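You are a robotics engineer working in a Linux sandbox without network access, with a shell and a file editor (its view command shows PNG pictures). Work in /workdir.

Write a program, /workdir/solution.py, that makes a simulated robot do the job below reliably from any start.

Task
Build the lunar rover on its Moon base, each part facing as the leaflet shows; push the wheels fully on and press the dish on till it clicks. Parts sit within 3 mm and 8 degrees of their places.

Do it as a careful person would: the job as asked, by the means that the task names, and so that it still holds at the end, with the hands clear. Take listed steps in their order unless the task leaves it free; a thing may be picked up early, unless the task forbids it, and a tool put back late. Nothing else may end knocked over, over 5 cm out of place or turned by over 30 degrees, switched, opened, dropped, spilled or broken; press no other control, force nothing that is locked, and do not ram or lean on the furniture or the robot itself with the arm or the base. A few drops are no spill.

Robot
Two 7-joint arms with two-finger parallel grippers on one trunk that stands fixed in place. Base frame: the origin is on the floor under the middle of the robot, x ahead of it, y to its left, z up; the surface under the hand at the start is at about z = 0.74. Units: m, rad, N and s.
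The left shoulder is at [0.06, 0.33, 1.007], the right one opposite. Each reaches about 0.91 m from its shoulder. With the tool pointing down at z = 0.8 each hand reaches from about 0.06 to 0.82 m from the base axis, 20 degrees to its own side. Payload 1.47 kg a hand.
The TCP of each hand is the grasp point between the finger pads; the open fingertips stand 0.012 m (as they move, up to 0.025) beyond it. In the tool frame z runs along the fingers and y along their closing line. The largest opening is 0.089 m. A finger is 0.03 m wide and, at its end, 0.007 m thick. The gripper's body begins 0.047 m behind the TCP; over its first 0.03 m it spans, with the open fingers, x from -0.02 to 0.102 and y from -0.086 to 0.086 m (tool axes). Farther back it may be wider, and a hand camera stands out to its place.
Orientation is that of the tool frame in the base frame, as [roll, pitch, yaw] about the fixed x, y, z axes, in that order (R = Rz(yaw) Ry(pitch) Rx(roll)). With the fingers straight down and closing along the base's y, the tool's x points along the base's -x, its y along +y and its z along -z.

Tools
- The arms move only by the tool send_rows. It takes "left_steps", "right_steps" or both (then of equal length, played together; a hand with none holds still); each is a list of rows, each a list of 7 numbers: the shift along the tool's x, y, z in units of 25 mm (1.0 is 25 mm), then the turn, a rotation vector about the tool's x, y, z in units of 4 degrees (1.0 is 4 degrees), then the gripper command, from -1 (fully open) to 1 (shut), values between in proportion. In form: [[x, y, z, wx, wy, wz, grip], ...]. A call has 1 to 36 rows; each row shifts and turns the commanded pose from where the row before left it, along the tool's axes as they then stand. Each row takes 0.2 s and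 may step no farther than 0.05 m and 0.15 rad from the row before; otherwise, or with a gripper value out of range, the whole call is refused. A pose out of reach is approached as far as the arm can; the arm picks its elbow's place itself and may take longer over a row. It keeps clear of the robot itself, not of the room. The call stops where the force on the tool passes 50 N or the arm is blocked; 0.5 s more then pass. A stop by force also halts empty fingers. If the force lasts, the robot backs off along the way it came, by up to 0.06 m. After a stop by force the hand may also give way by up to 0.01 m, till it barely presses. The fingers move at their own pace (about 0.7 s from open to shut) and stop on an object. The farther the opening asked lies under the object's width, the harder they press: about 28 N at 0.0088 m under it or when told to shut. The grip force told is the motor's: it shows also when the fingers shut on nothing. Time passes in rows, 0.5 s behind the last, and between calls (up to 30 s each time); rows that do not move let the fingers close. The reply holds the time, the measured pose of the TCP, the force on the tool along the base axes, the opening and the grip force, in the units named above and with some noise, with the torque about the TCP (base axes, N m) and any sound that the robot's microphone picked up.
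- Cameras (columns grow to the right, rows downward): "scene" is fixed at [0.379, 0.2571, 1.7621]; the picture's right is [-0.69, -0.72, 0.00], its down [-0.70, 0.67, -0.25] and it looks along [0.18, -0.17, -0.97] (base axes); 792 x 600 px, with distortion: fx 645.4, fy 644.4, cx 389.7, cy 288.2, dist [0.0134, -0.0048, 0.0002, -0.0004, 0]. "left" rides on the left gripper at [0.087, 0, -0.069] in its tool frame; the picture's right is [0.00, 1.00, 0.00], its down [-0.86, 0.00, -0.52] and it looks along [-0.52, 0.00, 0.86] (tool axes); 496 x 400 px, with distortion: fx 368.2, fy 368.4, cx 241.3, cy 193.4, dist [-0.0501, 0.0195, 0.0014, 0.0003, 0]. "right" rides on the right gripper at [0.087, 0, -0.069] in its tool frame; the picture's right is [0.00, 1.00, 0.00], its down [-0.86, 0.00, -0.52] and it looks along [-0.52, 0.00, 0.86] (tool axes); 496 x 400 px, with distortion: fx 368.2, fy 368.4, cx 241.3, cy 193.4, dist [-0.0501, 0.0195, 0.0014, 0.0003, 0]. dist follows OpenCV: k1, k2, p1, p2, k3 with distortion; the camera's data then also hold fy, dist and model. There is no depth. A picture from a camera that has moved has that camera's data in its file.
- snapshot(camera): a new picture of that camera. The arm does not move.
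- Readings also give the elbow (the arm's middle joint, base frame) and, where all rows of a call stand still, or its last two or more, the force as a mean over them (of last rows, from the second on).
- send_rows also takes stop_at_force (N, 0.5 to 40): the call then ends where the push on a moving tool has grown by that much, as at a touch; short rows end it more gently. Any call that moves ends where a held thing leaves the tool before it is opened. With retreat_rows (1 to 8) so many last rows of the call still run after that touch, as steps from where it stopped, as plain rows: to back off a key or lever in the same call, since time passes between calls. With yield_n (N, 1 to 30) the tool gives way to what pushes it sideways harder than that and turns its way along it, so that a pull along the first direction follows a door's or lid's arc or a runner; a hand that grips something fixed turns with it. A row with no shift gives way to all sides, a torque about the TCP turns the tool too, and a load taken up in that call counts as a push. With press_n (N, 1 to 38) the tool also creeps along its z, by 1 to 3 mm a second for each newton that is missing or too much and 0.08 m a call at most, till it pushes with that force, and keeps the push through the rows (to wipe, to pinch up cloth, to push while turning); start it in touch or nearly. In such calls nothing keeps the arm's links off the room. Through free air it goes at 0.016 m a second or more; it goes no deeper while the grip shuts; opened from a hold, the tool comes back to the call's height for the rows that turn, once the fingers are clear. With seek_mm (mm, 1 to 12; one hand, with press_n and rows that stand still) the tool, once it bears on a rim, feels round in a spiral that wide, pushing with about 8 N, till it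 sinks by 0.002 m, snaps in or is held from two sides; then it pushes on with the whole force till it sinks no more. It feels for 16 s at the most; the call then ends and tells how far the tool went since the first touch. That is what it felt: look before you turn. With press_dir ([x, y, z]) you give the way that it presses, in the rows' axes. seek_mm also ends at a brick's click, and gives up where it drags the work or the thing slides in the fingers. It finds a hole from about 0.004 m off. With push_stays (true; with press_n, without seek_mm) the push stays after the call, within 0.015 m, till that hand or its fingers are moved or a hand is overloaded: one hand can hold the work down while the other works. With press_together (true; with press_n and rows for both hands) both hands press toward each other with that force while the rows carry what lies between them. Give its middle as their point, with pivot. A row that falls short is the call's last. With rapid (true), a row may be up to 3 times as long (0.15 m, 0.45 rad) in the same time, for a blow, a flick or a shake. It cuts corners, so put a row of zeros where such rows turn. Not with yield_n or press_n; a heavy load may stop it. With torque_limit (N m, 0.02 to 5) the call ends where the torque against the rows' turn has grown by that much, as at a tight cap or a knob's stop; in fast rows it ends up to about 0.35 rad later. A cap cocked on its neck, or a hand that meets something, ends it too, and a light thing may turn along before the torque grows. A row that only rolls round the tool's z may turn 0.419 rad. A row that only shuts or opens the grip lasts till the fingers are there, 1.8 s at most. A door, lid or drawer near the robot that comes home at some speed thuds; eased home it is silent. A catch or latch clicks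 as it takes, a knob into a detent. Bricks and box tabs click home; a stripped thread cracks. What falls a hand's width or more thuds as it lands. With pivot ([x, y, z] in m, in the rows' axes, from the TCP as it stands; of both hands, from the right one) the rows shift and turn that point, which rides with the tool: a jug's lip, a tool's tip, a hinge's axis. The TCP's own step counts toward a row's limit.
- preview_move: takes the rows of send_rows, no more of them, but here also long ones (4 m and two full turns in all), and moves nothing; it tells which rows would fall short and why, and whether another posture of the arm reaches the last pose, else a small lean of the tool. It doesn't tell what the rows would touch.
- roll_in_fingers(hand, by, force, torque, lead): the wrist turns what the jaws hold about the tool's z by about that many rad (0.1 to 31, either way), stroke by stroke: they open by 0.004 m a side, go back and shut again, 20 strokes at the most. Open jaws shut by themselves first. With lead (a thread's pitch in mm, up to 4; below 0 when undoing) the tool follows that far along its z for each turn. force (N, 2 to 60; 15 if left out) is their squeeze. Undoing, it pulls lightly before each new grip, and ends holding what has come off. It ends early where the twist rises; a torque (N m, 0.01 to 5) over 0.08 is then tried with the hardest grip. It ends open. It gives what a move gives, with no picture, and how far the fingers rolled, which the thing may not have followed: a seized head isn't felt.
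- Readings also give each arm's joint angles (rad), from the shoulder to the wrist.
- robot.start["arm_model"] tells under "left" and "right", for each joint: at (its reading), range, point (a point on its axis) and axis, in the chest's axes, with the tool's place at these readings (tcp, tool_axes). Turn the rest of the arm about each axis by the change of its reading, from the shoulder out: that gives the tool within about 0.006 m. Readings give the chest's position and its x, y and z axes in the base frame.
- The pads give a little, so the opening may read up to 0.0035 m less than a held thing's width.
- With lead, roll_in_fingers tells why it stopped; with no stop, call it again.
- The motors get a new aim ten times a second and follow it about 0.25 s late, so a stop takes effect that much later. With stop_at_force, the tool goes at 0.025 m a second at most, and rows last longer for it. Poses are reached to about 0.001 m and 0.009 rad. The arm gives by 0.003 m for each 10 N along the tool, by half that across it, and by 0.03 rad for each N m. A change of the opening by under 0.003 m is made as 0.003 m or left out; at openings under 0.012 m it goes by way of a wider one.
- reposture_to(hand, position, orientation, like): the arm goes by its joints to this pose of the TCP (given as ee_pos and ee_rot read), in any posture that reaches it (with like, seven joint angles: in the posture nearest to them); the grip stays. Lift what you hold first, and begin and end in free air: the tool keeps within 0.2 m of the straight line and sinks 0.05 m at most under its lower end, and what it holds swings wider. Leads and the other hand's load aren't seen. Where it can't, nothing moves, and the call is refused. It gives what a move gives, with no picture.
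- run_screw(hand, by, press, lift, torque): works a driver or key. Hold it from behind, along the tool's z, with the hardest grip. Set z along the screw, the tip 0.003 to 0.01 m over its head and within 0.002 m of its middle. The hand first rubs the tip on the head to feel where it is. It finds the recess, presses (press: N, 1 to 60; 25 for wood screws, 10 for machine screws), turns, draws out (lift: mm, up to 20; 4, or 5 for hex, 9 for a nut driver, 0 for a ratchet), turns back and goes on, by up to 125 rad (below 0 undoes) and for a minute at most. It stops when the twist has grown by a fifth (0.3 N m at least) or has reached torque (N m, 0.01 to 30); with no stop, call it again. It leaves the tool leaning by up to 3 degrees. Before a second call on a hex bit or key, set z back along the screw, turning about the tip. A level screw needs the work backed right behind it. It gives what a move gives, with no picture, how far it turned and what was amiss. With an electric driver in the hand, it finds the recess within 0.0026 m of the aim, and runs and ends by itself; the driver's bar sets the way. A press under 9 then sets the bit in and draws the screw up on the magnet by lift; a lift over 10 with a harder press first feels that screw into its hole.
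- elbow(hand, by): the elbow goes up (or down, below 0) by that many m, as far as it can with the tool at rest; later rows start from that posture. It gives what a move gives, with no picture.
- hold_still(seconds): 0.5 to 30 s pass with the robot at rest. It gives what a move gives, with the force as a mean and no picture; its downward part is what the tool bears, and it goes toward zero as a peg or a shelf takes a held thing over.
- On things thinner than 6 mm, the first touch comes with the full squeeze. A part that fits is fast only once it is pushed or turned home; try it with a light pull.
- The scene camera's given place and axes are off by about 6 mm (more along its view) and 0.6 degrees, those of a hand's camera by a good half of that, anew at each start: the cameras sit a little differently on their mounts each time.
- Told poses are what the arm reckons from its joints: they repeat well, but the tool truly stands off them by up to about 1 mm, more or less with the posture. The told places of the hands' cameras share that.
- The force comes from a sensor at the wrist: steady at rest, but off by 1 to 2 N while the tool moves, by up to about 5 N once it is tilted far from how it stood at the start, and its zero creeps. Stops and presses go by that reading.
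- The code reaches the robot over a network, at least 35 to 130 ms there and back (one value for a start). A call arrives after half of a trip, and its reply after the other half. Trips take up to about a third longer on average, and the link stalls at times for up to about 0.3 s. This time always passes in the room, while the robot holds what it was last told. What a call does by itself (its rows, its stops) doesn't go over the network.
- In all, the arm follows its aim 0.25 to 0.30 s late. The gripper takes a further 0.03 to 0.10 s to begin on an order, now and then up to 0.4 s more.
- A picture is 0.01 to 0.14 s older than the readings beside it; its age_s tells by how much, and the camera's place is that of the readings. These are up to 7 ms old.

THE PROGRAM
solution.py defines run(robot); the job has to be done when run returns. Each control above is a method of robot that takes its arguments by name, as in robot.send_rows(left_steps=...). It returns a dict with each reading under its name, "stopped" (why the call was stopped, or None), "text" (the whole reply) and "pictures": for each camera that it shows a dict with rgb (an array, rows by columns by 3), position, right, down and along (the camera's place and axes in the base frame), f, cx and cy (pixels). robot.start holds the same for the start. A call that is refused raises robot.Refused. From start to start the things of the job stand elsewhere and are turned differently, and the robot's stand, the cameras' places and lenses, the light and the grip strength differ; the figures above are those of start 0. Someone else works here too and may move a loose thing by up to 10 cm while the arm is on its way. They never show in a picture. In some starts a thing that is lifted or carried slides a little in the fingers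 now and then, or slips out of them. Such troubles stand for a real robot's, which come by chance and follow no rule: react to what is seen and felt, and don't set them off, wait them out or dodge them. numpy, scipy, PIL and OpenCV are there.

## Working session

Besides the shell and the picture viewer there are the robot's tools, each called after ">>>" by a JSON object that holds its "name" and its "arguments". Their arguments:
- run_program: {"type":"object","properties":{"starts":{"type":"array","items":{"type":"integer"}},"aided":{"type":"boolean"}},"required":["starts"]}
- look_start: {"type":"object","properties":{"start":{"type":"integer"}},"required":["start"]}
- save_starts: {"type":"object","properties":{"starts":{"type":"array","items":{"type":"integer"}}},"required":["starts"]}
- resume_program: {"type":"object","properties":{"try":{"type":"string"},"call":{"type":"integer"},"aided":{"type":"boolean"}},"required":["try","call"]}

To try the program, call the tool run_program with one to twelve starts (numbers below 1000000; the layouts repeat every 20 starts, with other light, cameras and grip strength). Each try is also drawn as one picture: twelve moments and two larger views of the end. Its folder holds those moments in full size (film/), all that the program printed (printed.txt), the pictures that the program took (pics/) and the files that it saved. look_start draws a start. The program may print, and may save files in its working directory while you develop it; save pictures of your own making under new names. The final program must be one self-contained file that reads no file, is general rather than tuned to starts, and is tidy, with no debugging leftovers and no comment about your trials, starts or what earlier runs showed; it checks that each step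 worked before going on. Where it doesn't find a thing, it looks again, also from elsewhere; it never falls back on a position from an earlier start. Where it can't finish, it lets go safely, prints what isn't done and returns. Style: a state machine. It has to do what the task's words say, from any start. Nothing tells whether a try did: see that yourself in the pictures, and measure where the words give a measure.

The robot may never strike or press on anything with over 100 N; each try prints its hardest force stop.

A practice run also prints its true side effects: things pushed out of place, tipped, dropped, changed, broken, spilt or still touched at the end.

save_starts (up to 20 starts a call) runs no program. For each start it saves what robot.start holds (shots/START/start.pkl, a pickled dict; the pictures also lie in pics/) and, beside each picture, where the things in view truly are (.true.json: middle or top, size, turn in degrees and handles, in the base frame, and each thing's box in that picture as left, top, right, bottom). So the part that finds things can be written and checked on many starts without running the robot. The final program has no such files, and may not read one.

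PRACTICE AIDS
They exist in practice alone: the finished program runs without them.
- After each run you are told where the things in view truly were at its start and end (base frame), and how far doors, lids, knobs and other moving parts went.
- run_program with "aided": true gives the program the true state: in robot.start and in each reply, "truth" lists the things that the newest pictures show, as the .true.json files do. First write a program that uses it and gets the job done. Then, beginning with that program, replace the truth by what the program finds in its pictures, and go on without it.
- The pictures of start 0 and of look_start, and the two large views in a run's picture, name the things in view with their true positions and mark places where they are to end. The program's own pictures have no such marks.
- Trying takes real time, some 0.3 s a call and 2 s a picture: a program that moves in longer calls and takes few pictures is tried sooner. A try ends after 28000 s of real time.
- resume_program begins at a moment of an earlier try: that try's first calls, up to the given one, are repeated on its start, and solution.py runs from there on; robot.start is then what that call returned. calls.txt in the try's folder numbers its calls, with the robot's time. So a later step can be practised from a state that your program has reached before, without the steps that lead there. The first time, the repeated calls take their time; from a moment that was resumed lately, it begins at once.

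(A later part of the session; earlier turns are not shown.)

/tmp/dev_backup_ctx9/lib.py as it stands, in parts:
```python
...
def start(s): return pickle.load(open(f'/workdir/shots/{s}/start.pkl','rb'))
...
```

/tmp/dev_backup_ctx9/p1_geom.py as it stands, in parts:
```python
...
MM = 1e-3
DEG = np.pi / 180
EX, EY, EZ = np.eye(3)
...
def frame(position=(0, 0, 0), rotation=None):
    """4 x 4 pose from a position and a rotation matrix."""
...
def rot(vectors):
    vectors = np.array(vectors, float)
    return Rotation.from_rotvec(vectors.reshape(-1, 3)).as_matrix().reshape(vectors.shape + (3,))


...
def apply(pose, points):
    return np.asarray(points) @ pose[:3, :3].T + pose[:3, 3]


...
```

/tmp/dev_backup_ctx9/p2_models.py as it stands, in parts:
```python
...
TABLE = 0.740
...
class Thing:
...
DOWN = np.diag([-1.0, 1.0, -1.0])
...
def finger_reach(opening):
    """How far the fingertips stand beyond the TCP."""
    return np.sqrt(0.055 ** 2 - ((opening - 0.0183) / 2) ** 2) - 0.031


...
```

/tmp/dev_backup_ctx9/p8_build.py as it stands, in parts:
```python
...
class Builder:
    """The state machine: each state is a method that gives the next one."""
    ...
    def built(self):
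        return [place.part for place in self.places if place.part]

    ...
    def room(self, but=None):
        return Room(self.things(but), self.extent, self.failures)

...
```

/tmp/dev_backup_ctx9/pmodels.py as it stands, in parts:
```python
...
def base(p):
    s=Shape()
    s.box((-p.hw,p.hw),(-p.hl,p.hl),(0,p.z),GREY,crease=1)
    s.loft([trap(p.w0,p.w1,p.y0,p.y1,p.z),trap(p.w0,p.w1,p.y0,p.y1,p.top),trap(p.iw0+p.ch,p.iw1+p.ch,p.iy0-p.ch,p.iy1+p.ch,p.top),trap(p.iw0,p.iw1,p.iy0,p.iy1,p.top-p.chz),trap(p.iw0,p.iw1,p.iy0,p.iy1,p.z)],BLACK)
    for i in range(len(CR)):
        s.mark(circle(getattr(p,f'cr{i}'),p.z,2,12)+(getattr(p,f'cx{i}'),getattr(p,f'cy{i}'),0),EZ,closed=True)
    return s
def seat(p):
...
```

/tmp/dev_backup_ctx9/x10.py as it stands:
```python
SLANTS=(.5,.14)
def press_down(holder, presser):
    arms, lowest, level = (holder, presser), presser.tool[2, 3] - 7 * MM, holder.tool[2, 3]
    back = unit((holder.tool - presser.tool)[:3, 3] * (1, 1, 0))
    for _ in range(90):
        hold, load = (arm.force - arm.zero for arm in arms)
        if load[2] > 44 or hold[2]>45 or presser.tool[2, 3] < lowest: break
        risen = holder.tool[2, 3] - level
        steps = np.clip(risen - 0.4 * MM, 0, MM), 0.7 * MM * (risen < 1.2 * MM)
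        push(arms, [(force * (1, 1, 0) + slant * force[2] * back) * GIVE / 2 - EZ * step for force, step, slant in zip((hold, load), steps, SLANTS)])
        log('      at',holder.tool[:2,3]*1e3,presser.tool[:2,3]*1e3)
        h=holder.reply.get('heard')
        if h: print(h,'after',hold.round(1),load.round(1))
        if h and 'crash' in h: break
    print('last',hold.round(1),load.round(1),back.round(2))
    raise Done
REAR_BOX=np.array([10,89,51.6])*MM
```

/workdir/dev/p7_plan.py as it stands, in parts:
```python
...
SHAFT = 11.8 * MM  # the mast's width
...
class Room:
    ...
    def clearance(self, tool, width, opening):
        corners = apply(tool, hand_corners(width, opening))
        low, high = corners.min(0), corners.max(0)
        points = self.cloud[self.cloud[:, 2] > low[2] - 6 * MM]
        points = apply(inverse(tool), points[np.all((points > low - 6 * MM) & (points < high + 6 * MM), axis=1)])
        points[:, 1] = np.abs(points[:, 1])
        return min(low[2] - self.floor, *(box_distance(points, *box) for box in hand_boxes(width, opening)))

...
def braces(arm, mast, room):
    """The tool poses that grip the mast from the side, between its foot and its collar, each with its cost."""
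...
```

View /workdir/pics/m.png

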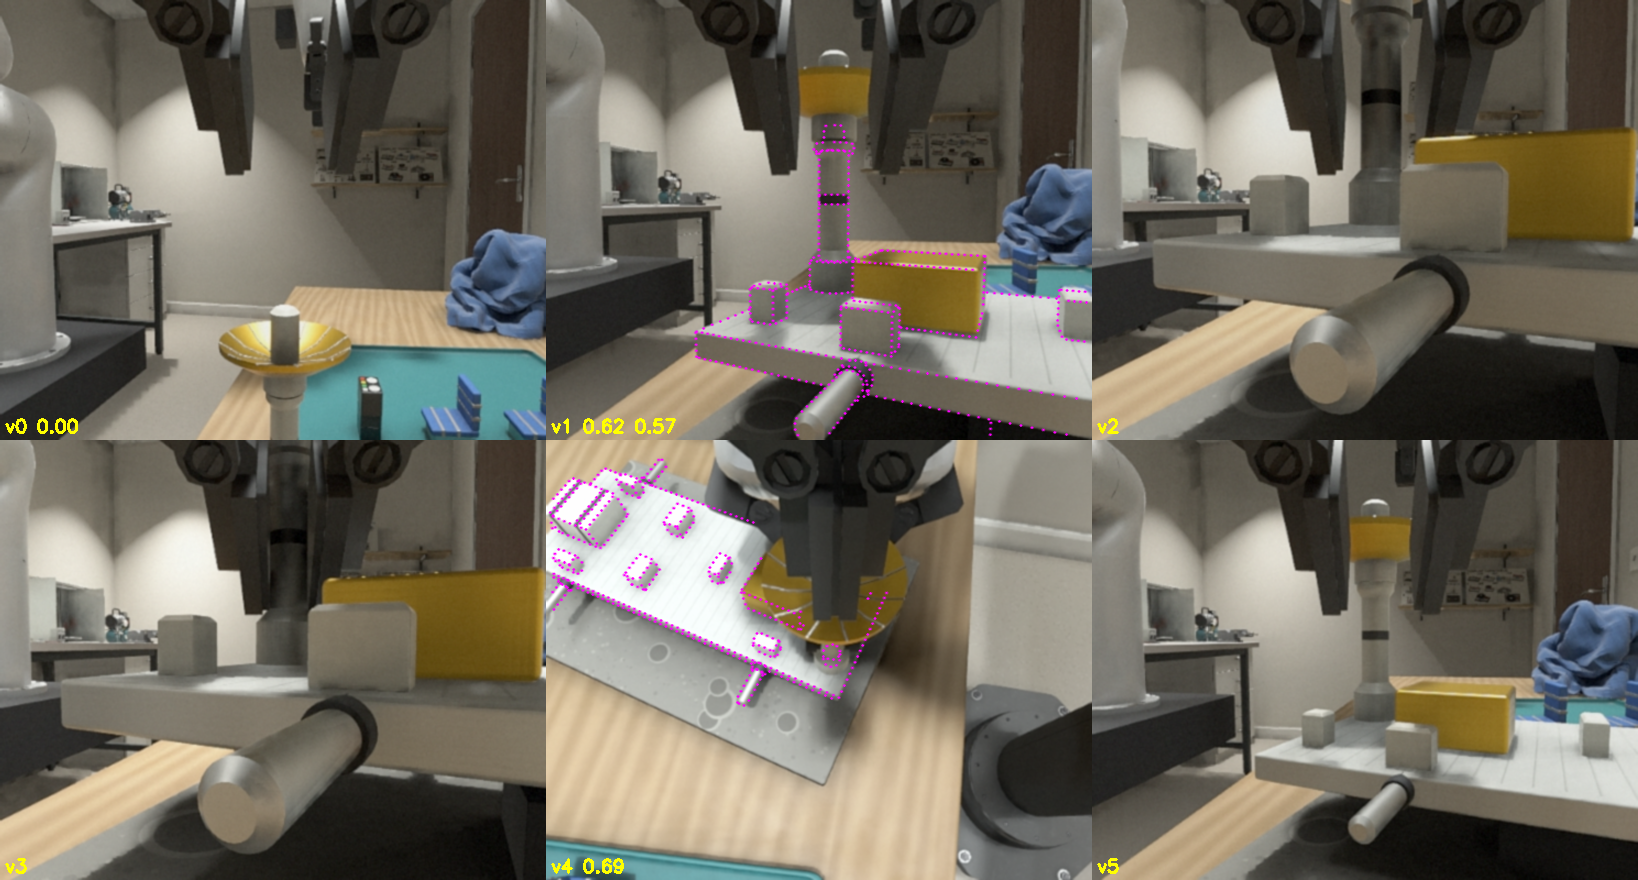

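```bash
cd /workdir/dev
cat > t_b2.py <<'E'
from lib import *
class R:
    def __init__(s,k): s.start=start(k)
b=Builder(R(0)); b.base.pose=frame(EZ*TABLE); b.extent=np.array([[5.,5,0]])
for p in b.places: p.part=Thing(p.kind,b.seat(p)); p.done=True
mast=b.built[-2]; room=b.room(mast); room.floor=TABLE+.02
azs=list(range(-240,1,10))+[20,40,60,80,100]; print('               ',' '.join('%4d'%a for a in azs))
for lean,zg,depth in [(45,27,4),(45,27,0),(50,29.4,4),(50,29.4,0),(55,31.4,4),(55,31.4,0),(55,31.4,-2),(60,33,4),(60,33,0),(61,33.3,-2)]:
    row=[]
    for az in azs:
        axes=rot(EZ*az*DEG)@DOWN@rot(-EY*lean*DEG)
        if axes[:2,2]@[np.cos(az*DEG),np.sin(az*DEG)]>0: axes=rot(EZ*np.pi)@axes
        tool=frame(apply(mast.pose,EZ*zg*MM)+axes[:,2]*(depth*MM-finger_reach(SHAFT)),axes)
        row.append(room.clearance(tool,SHAFT,SHAFT+.006)*1e3)
    print('%2d %5.1f %2d    '%(lean,zg,depth),' '.join('%4.1f'%r for r in row))
E
python3 t_b2.py; grep -n "def cloud" -A14 p1_geom.py
```

```text
                -240 -230 -220 -210 -200 -190 -180 -170 -160 -150 -140 -130 -120 -110 -100  -90  -80  -70  -60  -50  -40  -30  -20  -10    0   20   40   60   80  100
45  27.0  4      0.0  0.0  0.0  0.0  0.0  0.0  0.0  0.0  0.0  0.0  0.0  0.0  0.0  0.0  0.0  0.0  0.0  0.0  0.0  0.0  0.0  0.0  0.0  0.0  0.0  0.0  0.0  0.0  0.0  0.0
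45  27.0  0      0.0  0.0  0.0  0.0  0.0  0.0  0.0  0.0  0.0  0.0  0.0  0.0  0.0  0.0  0.0  0.0  0.0  0.0  0.0  0.0  0.0  0.0  0.0  0.0  0.0  0.0  0.0  0.0  0.0  0.0
50  29.4  4      0.0  0.0  0.0  0.0  0.0  0.0  0.0  0.0  0.0  0.0  0.0  0.0  0.0  0.0  0.0  0.0  0.0  0.0  0.0  0.0  0.0  0.0  0.0  0.0  0.0  0.0  0.0  0.0  0.0  0.0
50  29.4  0      0.0  0.0  0.0  0.0  0.0  0.0  0.0  0.0  0.0  0.0  0.0  0.0  0.0  0.0  0.0  0.0  0.0  0.0  0.0  0.0  0.0  0.0  0.0  0.0  0.0  0.0  0.0  0.0  0.0  0.0
55  31.4  4      0.0  0.0  0.0  0.0  0.0  0.5  0.3  1.5  1.6  1.6  1.6  1.5  1.6  1.5  1.5  1.6  1.5  1.6  1.6  1.1  0.7  0.4  0.5  0.6  0.0  0.0  0.0  0.0  0.0  0.0
55  31.4  0      0.0  0.0  0.0  0.0  0.3  1.5  1.6  1.5  1.6  1.6  1.6  1.5  1.6  1.5  1.5  1.6  1.5  1.6  1.6  1.6  1.5  0.4  0.5  0.8  0.0  0.0  0.0  0.0  0.0  0.0
55  31.4 -2      0.0  0.0  0.0  0.0  0.3  1.5  1.6  1.5  1.6  1.6  1.6  1.5  1.6  1.5  1.5  1.6  1.5  1.6  1.6  1.6  1.5  0.4  0.5  0.8  0.7  0.0  0.0  0.0  0.0  0.0
60  33.0  4      0.0  0.0  0.0  0.0  0.3  0.9  0.5  1.7  2.2  2.1  2.3  2.2  2.1  2.2  2.1  2.2  2.1  2.2  1.6  0.4  0.0  0.0  0.0  0.0  0.0  0.0  0.0  0.0  0.0  0.0
60  33.0  0      0.0  0.0  0.0  0.0  0.3  1.8  2.0  2.0  2.2  2.1  2.3  2.2  2.1  2.2  2.1  2.2  2.1  2.2  2.1  2.7  0.6  0.0  0.0  0.0  0.0  0.0  0.0  0.0  0.0  0.0
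61  33.3 -2      0.0  0.0  0.0  0.0  0.3  2.2  2.1  2.1  2.2  2.2  2.3  2.3  2.2  2.3  2.2  2.3  2.2  2.2  2.2  2.7  1.2  0.0  0.0  0.0  0.0  0.0  0.0  0.0  0.0  0.0
163:    def cloud(self):
164-        """Points on the faces and edges, about 3 mm apart."""
165-        along = np.linspace(self.ends[:, 0], self.ends[:, 1], 60).reshape(-1, 3)
166-        points = np.r_[along, self.scatter(12000)[0]]
167-        return points[np.unique(np.round(points / (3 * MM)), axis=0, return_index=True)[1]]
168-
169-    @cached_property
170-    def specks(self):
171-        """A few points on the faces, with their normals and paints."""
172-        points, index = self.scatter(500)
173-        sides, paints = self.tris[index, 1:] - self.tris[index, :1], self.tri_paint[index]
174-        for middle, halves, paint in self.decals:
175-            paints[np.all(np.abs(points - middle) < halves, 1)] = paint
176-        return points, unit(np.cross(sides[:, 0], sides[:, 1])), paints
177-
```

```bash
cd /workdir/dev && ls -la && wc -l p*.py && cat build.sh
```

```text
total 40748
drwxr-xr-x 2 agent agent     4096 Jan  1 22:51 .
drwxr-xr-x 8 agent agent     4096 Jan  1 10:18 ..
-rw-r--r-- 1 agent agent     3307 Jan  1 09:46 ba.py
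-rwxr-xr-x 1 agent agent      364 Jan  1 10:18 build.sh
-rw-r--r-- 1 agent agent 41248117 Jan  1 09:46 c12.pkl
-rw-r--r-- 1 agent agent      666 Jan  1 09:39 e1.py
-rw-r--r-- 1 agent agent     1362 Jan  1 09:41 e2.py
-rw-r--r-- 1 agent agent     1927 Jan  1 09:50 e3.py
-rw-r--r-- 1 agent agent     1191 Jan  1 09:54 e4.py
-rw-r--r-- 1 agent agent     1721 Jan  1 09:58 e5.py
-rw-r--r-- 1 agent agent      228 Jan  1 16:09 ed.py
-rw-r--r-- 1 agent agent    22236 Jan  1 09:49 fit12.pkl
-rw-r--r-- 1 agent agent      991 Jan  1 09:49 fit12.py
-rw-r--r-- 1 agent agent     1220 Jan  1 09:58 fit5.py
-rw-r--r-- 1 agent agent    27845 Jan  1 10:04 fitall.pkl
-rw-r--r-- 1 agent agent     2416 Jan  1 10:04 fitall.py
-rw-r--r-- 1 agent agent     1559 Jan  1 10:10 fitfing.py
-rw-r--r-- 1 agent agent     4521 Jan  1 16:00 lib.py
-rw-r--r-- 1 agent agent      860 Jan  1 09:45 mont.py
-rw-r--r-- 1 agent agent     4926 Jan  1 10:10 offfit.py
-rw-r--r-- 1 agent agent     1769 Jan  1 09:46 ortho.py
-rw-r--r-- 1 agent agent     8205 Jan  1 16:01 p1_geom.py
-rw-r--r-- 1 agent agent    10915 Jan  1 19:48 p2_models.py
-rw-r--r-- 1 agent agent     8675 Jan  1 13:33 p3_view.py
-rw-r--r-- 1 agent agent     6209 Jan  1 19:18 p4_fit.py
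-rw-r--r-- 1 agent agent    17250 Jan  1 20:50 p5_find.py
-rw-r--r-- 1 agent agent    10585 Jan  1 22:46 p6_arm.py
-rw-r--r-- 1 agent agent    15318 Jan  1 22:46 p7_plan.py
-rw-r--r-- 1 agent agent    31739 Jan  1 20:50 p8_build.py
-rw-r--r-- 1 agent agent     5624 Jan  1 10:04 pmodels.py
-rw-r--r-- 1 agent agent      348 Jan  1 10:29 show.py
-rw-r--r-- 1 agent agent      485 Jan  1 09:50 show12.py
-rw-r--r-- 1 agent agent      934 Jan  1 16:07 stats.py
-rw-r--r-- 1 agent agent      866 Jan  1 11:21 stub.py
-rw-r--r-- 1 agent agent     1568 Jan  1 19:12 t_any.py
-rw-r--r-- 1 agent agent      900 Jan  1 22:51 t_b2.py
-rw-r--r-- 1 agent agent     1234 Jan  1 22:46 t_brace.py
-rw-r--r-- 1 agent agent      356 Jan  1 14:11 t_c.py
-rw-r--r-- 1 agent agent      405 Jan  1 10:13 t_cal.py
-rw-r--r-- 1 agent agent     1035 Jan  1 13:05 t_cover.py
-rw-r--r-- 1 agent agent      798 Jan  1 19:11 t_drop0.py
-rw-r--r-- 1 agent agent      936 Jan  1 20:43 t_exam.py
-rw-r--r-- 1 agent agent      967 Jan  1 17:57 t_feas.py
-rw-r--r-- 1 agent agent      728 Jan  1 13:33 t_find.py
-rw-r--r-- 1 agent agent      674 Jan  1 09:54 t_fing.py
-rw-r--r-- 1 agent agent     1250 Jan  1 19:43 t_graph.py
-rw-r--r-- 1 agent agent      721 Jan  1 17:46 t_held.py
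-rw-r--r-- 1 agent agent     1473 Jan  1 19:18 t_held2.py
-rw-r--r-- 1 agent agent      456 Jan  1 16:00 t_i.py
-rw-r--r-- 1 agent agent      836 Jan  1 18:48 t_ins.py
-rw-r--r-- 1 agent agent      396 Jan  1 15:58 t_j.py
-rw-r--r-- 1 agent agent     1249 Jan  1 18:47 t_judge.py
-rw-r--r-- 1 agent agent      467 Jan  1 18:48 t_judge2.py
-rw-r--r-- 1 agent agent      931 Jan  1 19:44 t_keep.py
-rw-r--r-- 1 agent agent     1502 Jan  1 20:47 t_lead.py
-rw-r--r-- 1 agent agent     1363 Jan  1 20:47 t_lost.py
-rw-r--r-- 1 agent agent     1317 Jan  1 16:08 t_plan.py
-rw-r--r-- 1 agent agent     1756 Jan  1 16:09 t_plan2.py
-rw-r--r-- 1 agent agent     1046 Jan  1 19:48 t_plan3.py
-rw-r--r-- 1 agent agent      857 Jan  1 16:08 t_press.py
-rw-r--r-- 1 agent agent      147 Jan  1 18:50 t_rest.py
-rw-r--r-- 1 agent agent     1696 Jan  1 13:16 t_seed.py
-rw-r--r-- 1 agent agent     1929 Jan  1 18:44 t_st.py
-rw-r--r-- 1 agent agent      609 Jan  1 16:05 t_w.py
-rw-r--r-- 1 agent agent     1085 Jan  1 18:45 t_x.py
-rw-r--r-- 1 agent agent     8113 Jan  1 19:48 tail.py
-rw-r--r-- 1 agent agent      968 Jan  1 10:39 x1.py
-rw-r--r-- 1 agent agent     2328 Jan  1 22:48 x10.py
-rw-r--r-- 1 agent agent     1401 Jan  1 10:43 x2.py
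-rw-r--r-- 1 agent agent     1512 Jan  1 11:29 x3.py
-rw-r--r-- 1 agent agent     1985 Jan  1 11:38 x4.py
-rw-r--r-- 1 agent agent       29 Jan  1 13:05 x5.py
-rw-r--r-- 1 agent agent       79 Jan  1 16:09 x6.py
-rw-r--r-- 1 agent agent     2364 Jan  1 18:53 x7.py
-rw-r--r-- 1 agent agent     1194 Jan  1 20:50 x8.py
-rw-r--r-- 1 agent agent     1026 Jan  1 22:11 x9.py
-rw-r--r-- 1 agent agent     1567 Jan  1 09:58 xhead.py
-rw-r--r-- 1 agent agent     4017 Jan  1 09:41 xlib.py
-rw-r--r-- 1 agent agent       28 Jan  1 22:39 xr.py
   208 p1_geom.py
   244 p2_models.py
   167 p3_view.py
   117 p4_fit.py
   300 p5_find.py
   223 p6_arm.py
   297 p7_plan.py
   604 p8_build.py
   103 pmodels.py
  2263 total
#!/bin/bash
# build.sh            -> final solution.py ; build.sh tail.py stub.py x.py -> dev build
cd /workdir/dev
python3 - "$@" <<'P'
import glob,sys
parts=sorted(glob.glob('p[0-9]_*.py'))+sys.argv[1:]
open('../solution.py','w').write('\n\n\n'.join(open(p).read().strip('\n') for p in parts)+'\n')
P
python3 -m py_compile ../solution.py && wc -l ../solution.py
```

```bash
cd /workdir/dev && cat p6_arm.py
```

```text
# ---------------------------------------------------------------- the arms

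UPPER_ARM, FOREARM = 0.298, 0.351
GIVE = 0.3 * MM  # how far the arm gives for each newton
MAX_PRESS = 39  # N
HAND_BALLS = np.array([(0, 0, 0, 25), (0, 0, -40, 45), (0, 40, -85, 45), (0, -40, -85, 45), (80, 0, -70, 35),
                       (0, 0, -140, 50), (0, 0, -195, 50), (0, 0, -247, 55)]) * MM


def pointing(lean, spin):
    """The tool's axes when it is headed by spin and then leant from straight down by lean."""
    return rot(lean) @ rot(EZ * spin) @ DOWN


def lean_of(poses):
    axis = np.cross(-EZ, poses[..., :3, 2])
    return unit(axis) * np.arctan2(np.linalg.norm(axis, axis=-1), -poses[..., 2, 2])[..., None]


def spin_of(poses):
    upright = np.swapaxes(rot(lean_of(poses)), -1, -2) @ poses[..., :3, :3] @ DOWN
    return np.arctan2(upright[..., 1, 0], upright[..., 0, 0])


def corner(side, other, opposite):
    """The angle between two sides of a triangle."""
    return np.arccos(np.clip((side ** 2 + other ** 2 - opposite ** 2) / (2 * side * other), -1, 1))


class Arm:
    """One arm with its gripper and camera. Rows are steps from the pose last asked for: that is aim."""

    def __init__(self, robot, name):
        self.robot, self.name, self.reply = robot, name, robot.start
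        self.side = 1 if name == "left" else -1
        self.shoulder = np.array([0.06, 0.33 * self.side, self.reply["chest position"][2]])
        self.aim = self.home = self.tool
        self.parking = frame((0.42, 0.43 * self.side, 1.04), pointing((0, 0, 0), np.pi))
        self.grip = -1.0
        self.eye = np.eye(4)
        self.zero = np.zeros(3)  # what the wrist read before its last touch

    def read(self, what):
        return np.array(self.reply[f"{self.name}_{what}"], float)

    @property
    def tool(self):
        return frame(self.read("ee_pos"), Rotation.from_euler("xyz", self.read("ee_rot")).as_matrix())

    @property
    def opening(self):
        return float(self.read("opening"))

    @property
    def force(self):
        return self.read("wrist_force")

    def wrist(self, poses):
        """Where the wrist is for these tool poses, seen from the shoulder."""
        along = poses[..., :3, 2]
        back = self.shoulder - (poses[..., :3, 3] - 0.247 * along)
        return 0.076 * unit(back - np.sum(back * along, -1, keepdims=True) * along) - back

    def balls(self, pose, shut=False):
        """Hand and forearm at a tool pose, as balls: their middles and radii."""
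        wrist = self.wrist(pose)
        out, angle = unit(wrist), corner(UPPER_ARM, np.linalg.norm(wrist), FOREARM)
        elbow = UPPER_ARM * (np.cos(angle) * out + np.sin(angle) * unit(EZ - out[2] * out))
        return (np.r_[apply(pose, HAND_BALLS[:, :3]), self.shoulder + np.linspace(wrist, elbow, 6)],
                np.r_[HAND_BALLS[:2, 3] - 0.02 * shut, HAND_BALLS[2:, 3], np.full(6, 0.06)])

    def posture(self, poses):
        """For tool poses: how far the wrist is from the shoulder, its roll from one stop, and the spin for that."""
        out = self.wrist(poses)
        bearing = np.arctan2(out[..., 1], out[..., 0])
        roll = (self.side * (spin_of(poses) - bearing)) % (2 * np.pi)
        return np.linalg.norm(out, axis=-1), roll, bearing + self.side * roll

    def joints(self, pose, spin):
        """Roughly the joint angles that give a tool pose with the elbow up."""
        wrist = self.wrist(pose)
        reach, bearing = np.linalg.norm(wrist), np.arctan2(wrist[1], wrist[0])
        shoulder = np.arccos(wrist[2] / reach) - corner(UPPER_ARM, reach, FOREARM) - 10.2 * DEG
        elbow = 202.9 * DEG - corner(UPPER_ARM, FOREARM, reach)
        lean = np.arcsin(pose[:2, 2] @ unit(wrist[:2]))
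        return np.array([-self.side * bearing, shoulder, 0, elbow, 0, np.pi - shoulder - elbow - lean,
                         self.side * (spin - bearing) - np.pi])

    @property
    def spin(self):
        """The tool's heading, with the whole turns that the wrist has made."""
        _, roll, spin = self.posture(self.aim)
        turns = round((self.read("joint angles")[6] + np.pi - roll) / (2 * np.pi))
        return spin + self.side * 2 * np.pi * turns

    def row(self, start, end):
        twist = twist_of(inverse(start) @ end)
        return [*(twist[:3] / 0.025).tolist(), *(twist[3:] / (4 * DEG)).tolist(), self.grip]

    def arrive(self, reply, goal):
        """Takes in the reply to a move; tells whether the tool got to its goal."""
        self.reply = reply
        distance, angle = gap_between(goal, self.tool)
        arrived = not reply["stopped"] and distance < 4 * MM and angle < 2.5 * DEG
        self.aim = goal @ nudge(twist_of(inverse(goal) @ self.tool) * (0.5 if arrived else 1.0))
        return arrived

    def send(self, poses, **options):
        """Goes through the poses, a row to each; tells whether it got to the last."""
        for first in range(0, len(poses), 36):
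            chain = [self.aim] + poses[first:first + 36]
            rows = [self.row(start, end) for start, end in zip(chain, chain[1:])]
            if not self.arrive(self.robot.send_rows(**{f"{self.name}_steps": rows}, **options), chain[-1]):
                return False
        return True

    def path(self, start, goals, pace=0.035):
        """Poses in straight lines through the goals, turning the way round that the wrist allows."""
        poses, spin = [], self.spin if start is self.aim else self.posture(start)[2]
        for goal in goals:
            turn = wrap(spin_of(goal) - spin)
            if abs(turn) > 10 * DEG:
                turn = self.posture(goal)[2] - spin
            shift, lean = goal[:3, 3] - start[:3, 3], lean_of(goal) - lean_of(start)
            count = int(max(np.linalg.norm(shift) / pace, (abs(turn) + np.linalg.norm(lean)) / 0.145)) + 1
            for share in np.arange(1, count + 1) / count:
                axes = pointing(lean_of(start) + share * lean, spin + share * turn)
                poses.append(frame(start[:3, 3] + share * shift, axes))
            poses.append(goal)
            start, spin = goal, spin + turn
        return poses

    def glide(self, *goals, pace=0.035, **options):
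        return self.send(self.path(self.aim, goals, pace), **options)

    def swing(self, goal):
        """Goes through free air in short stages by the joints, so that the elbow stays up."""
        poses = self.path(self.aim, [goal], pace=0.01)
        spins = np.unwrap([self.spin, *spin_of(np.array(poses))])[1:]
        stages = int(gap_between(self.aim, goal)[0] / 0.13) + 1
        for k in np.arange(1, stages + 1) * len(poses) // stages - 1:
            angles = Rotation.from_matrix(poses[k][:3, :3]).as_euler("xyz")
            try:
                reply = self.robot.reposture_to(hand=self.name, position=poses[k][:3, 3].tolist(),
                                                orientation=angles.tolist(),
                                                like=self.joints(poses[k], spins[k]).tolist())
            except self.robot.Refused:
                return self.glide(goal)
            if not self.arrive(reply, poses[k]) and reply["stopped"]:
                return False
        return self.send([goal])

    def settle(self, goal):
        """Takes out the last millimetre by what the arm reads."""
        for _ in range(2):
            distance, angle = gap_between(goal, self.tool)
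            if distance > 0.6 * MM or angle > 0.7 * DEG:
                self.aim = self.tool
                self.send([goal])

    def touch(self, goal, leeway=5 * MM):
        """Comes straight down on something; tells whether it is felt at the goal, or no more than leeway sooner."""
        self.glide(shifted(goal, EZ * (self.aim[2, 3] - goal[2, 3])))
        self.zero = self.force
        self.glide(shifted(goal, EZ * 2 * MM), pace=0.003, stop_at_force=2)
        for _ in range(9):
            if self.force[2] - self.zero[2] > 0.9:
                return self.tool[2, 3] - goal[2, 3] < leeway
            self.send([shifted(self.aim, -EZ * 0.7 * MM)])
        return False

    def creep(self, way, step):
        """A small step along a way, giving way to what pushes from the side."""
        aside = np.cross(np.cross(way, self.force - self.zero), way)
        self.send([shifted(self.aim, way * step + aside * 0.5 * MM / max(1.0, np.linalg.norm(aside)))])

        """The fingers go that far apart with the next rows; 0 grips."""
        self.grip = float(np.clip(1 - 2 * opening / OPEN, -1, 1))

    def spread(self, opening):
        self.set_grip(opening)
        self.send([self.aim])

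    def pause(self):
        self.reply = self.robot.hold_still(seconds=0.5)

    def look(self):
        self.pause()
        picture = self.robot.snapshot(camera=self.name)["pictures"][self.name]
        return View(picture, self.read("ee_pos"), self.opening, self.eye)

    def viewpoint(self, target, distance, roll, slant):
        """The tool pose whose camera looks at the target from that far, slant off straight down."""
        out = np.array(target) - self.shoulder
        heading = np.arctan2(out[1], out[0]) + self.side * roll
        camera = rot(EZ * heading) @ rot(EY * (CAMERA_PITCH - slant)) @ DOWN @ MOUNT[:3, :3]
        return frame(target - distance * camera[:, 2], camera) @ inverse(MOUNT)


def push(arms, shifts, rows=1):
    """Shifts several hands at once; tells whether a click was heard."""
    steps = {f"{arm.name}_steps": [arm.row(arm.tool, shifted(arm.tool, shift / rows))] * rows
             for arm, shift in zip(arms, shifts)}
    reply = arms[0].robot.send_rows(**steps)
    for arm in arms:
        arm.reply = reply
        arm.aim = arm.tool
    return any(sound in str(reply.get("heard")) for sound in ("click", "snap"))


def press_down(holder, presser):
    """Presses harder step by step until it clicks, the holder keeping the balance; tells whether it clicked."""
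    arms, lowest, clicked = (holder, presser), presser.tool[2, 3] - 7 * MM, False
    for _ in range(50):
        hold, load = (arm.force - arm.zero for arm in arms)
        if clicked or load[2] > MAX_PRESS or presser.tool[2, 3] < lowest:
            break
        steps = np.clip((0.6 * load[2] + 3.5 - hold[2]) * GIVE, -0.5 * MM, MM), 0.7 * MM * (hold[2] > 0.5 * load[2])
        clicked = push(arms, [force * (1, 1, 0) * GIVE / 4 - EZ * step for force, step in zip((hold, load), steps)])
    push(arms, [EZ * (arm.force - arm.zero)[2] * GIVE for arm in arms], rows=8)
    push(arms, [EZ * 0.024] * 2, rows=8)
    return clicked
```

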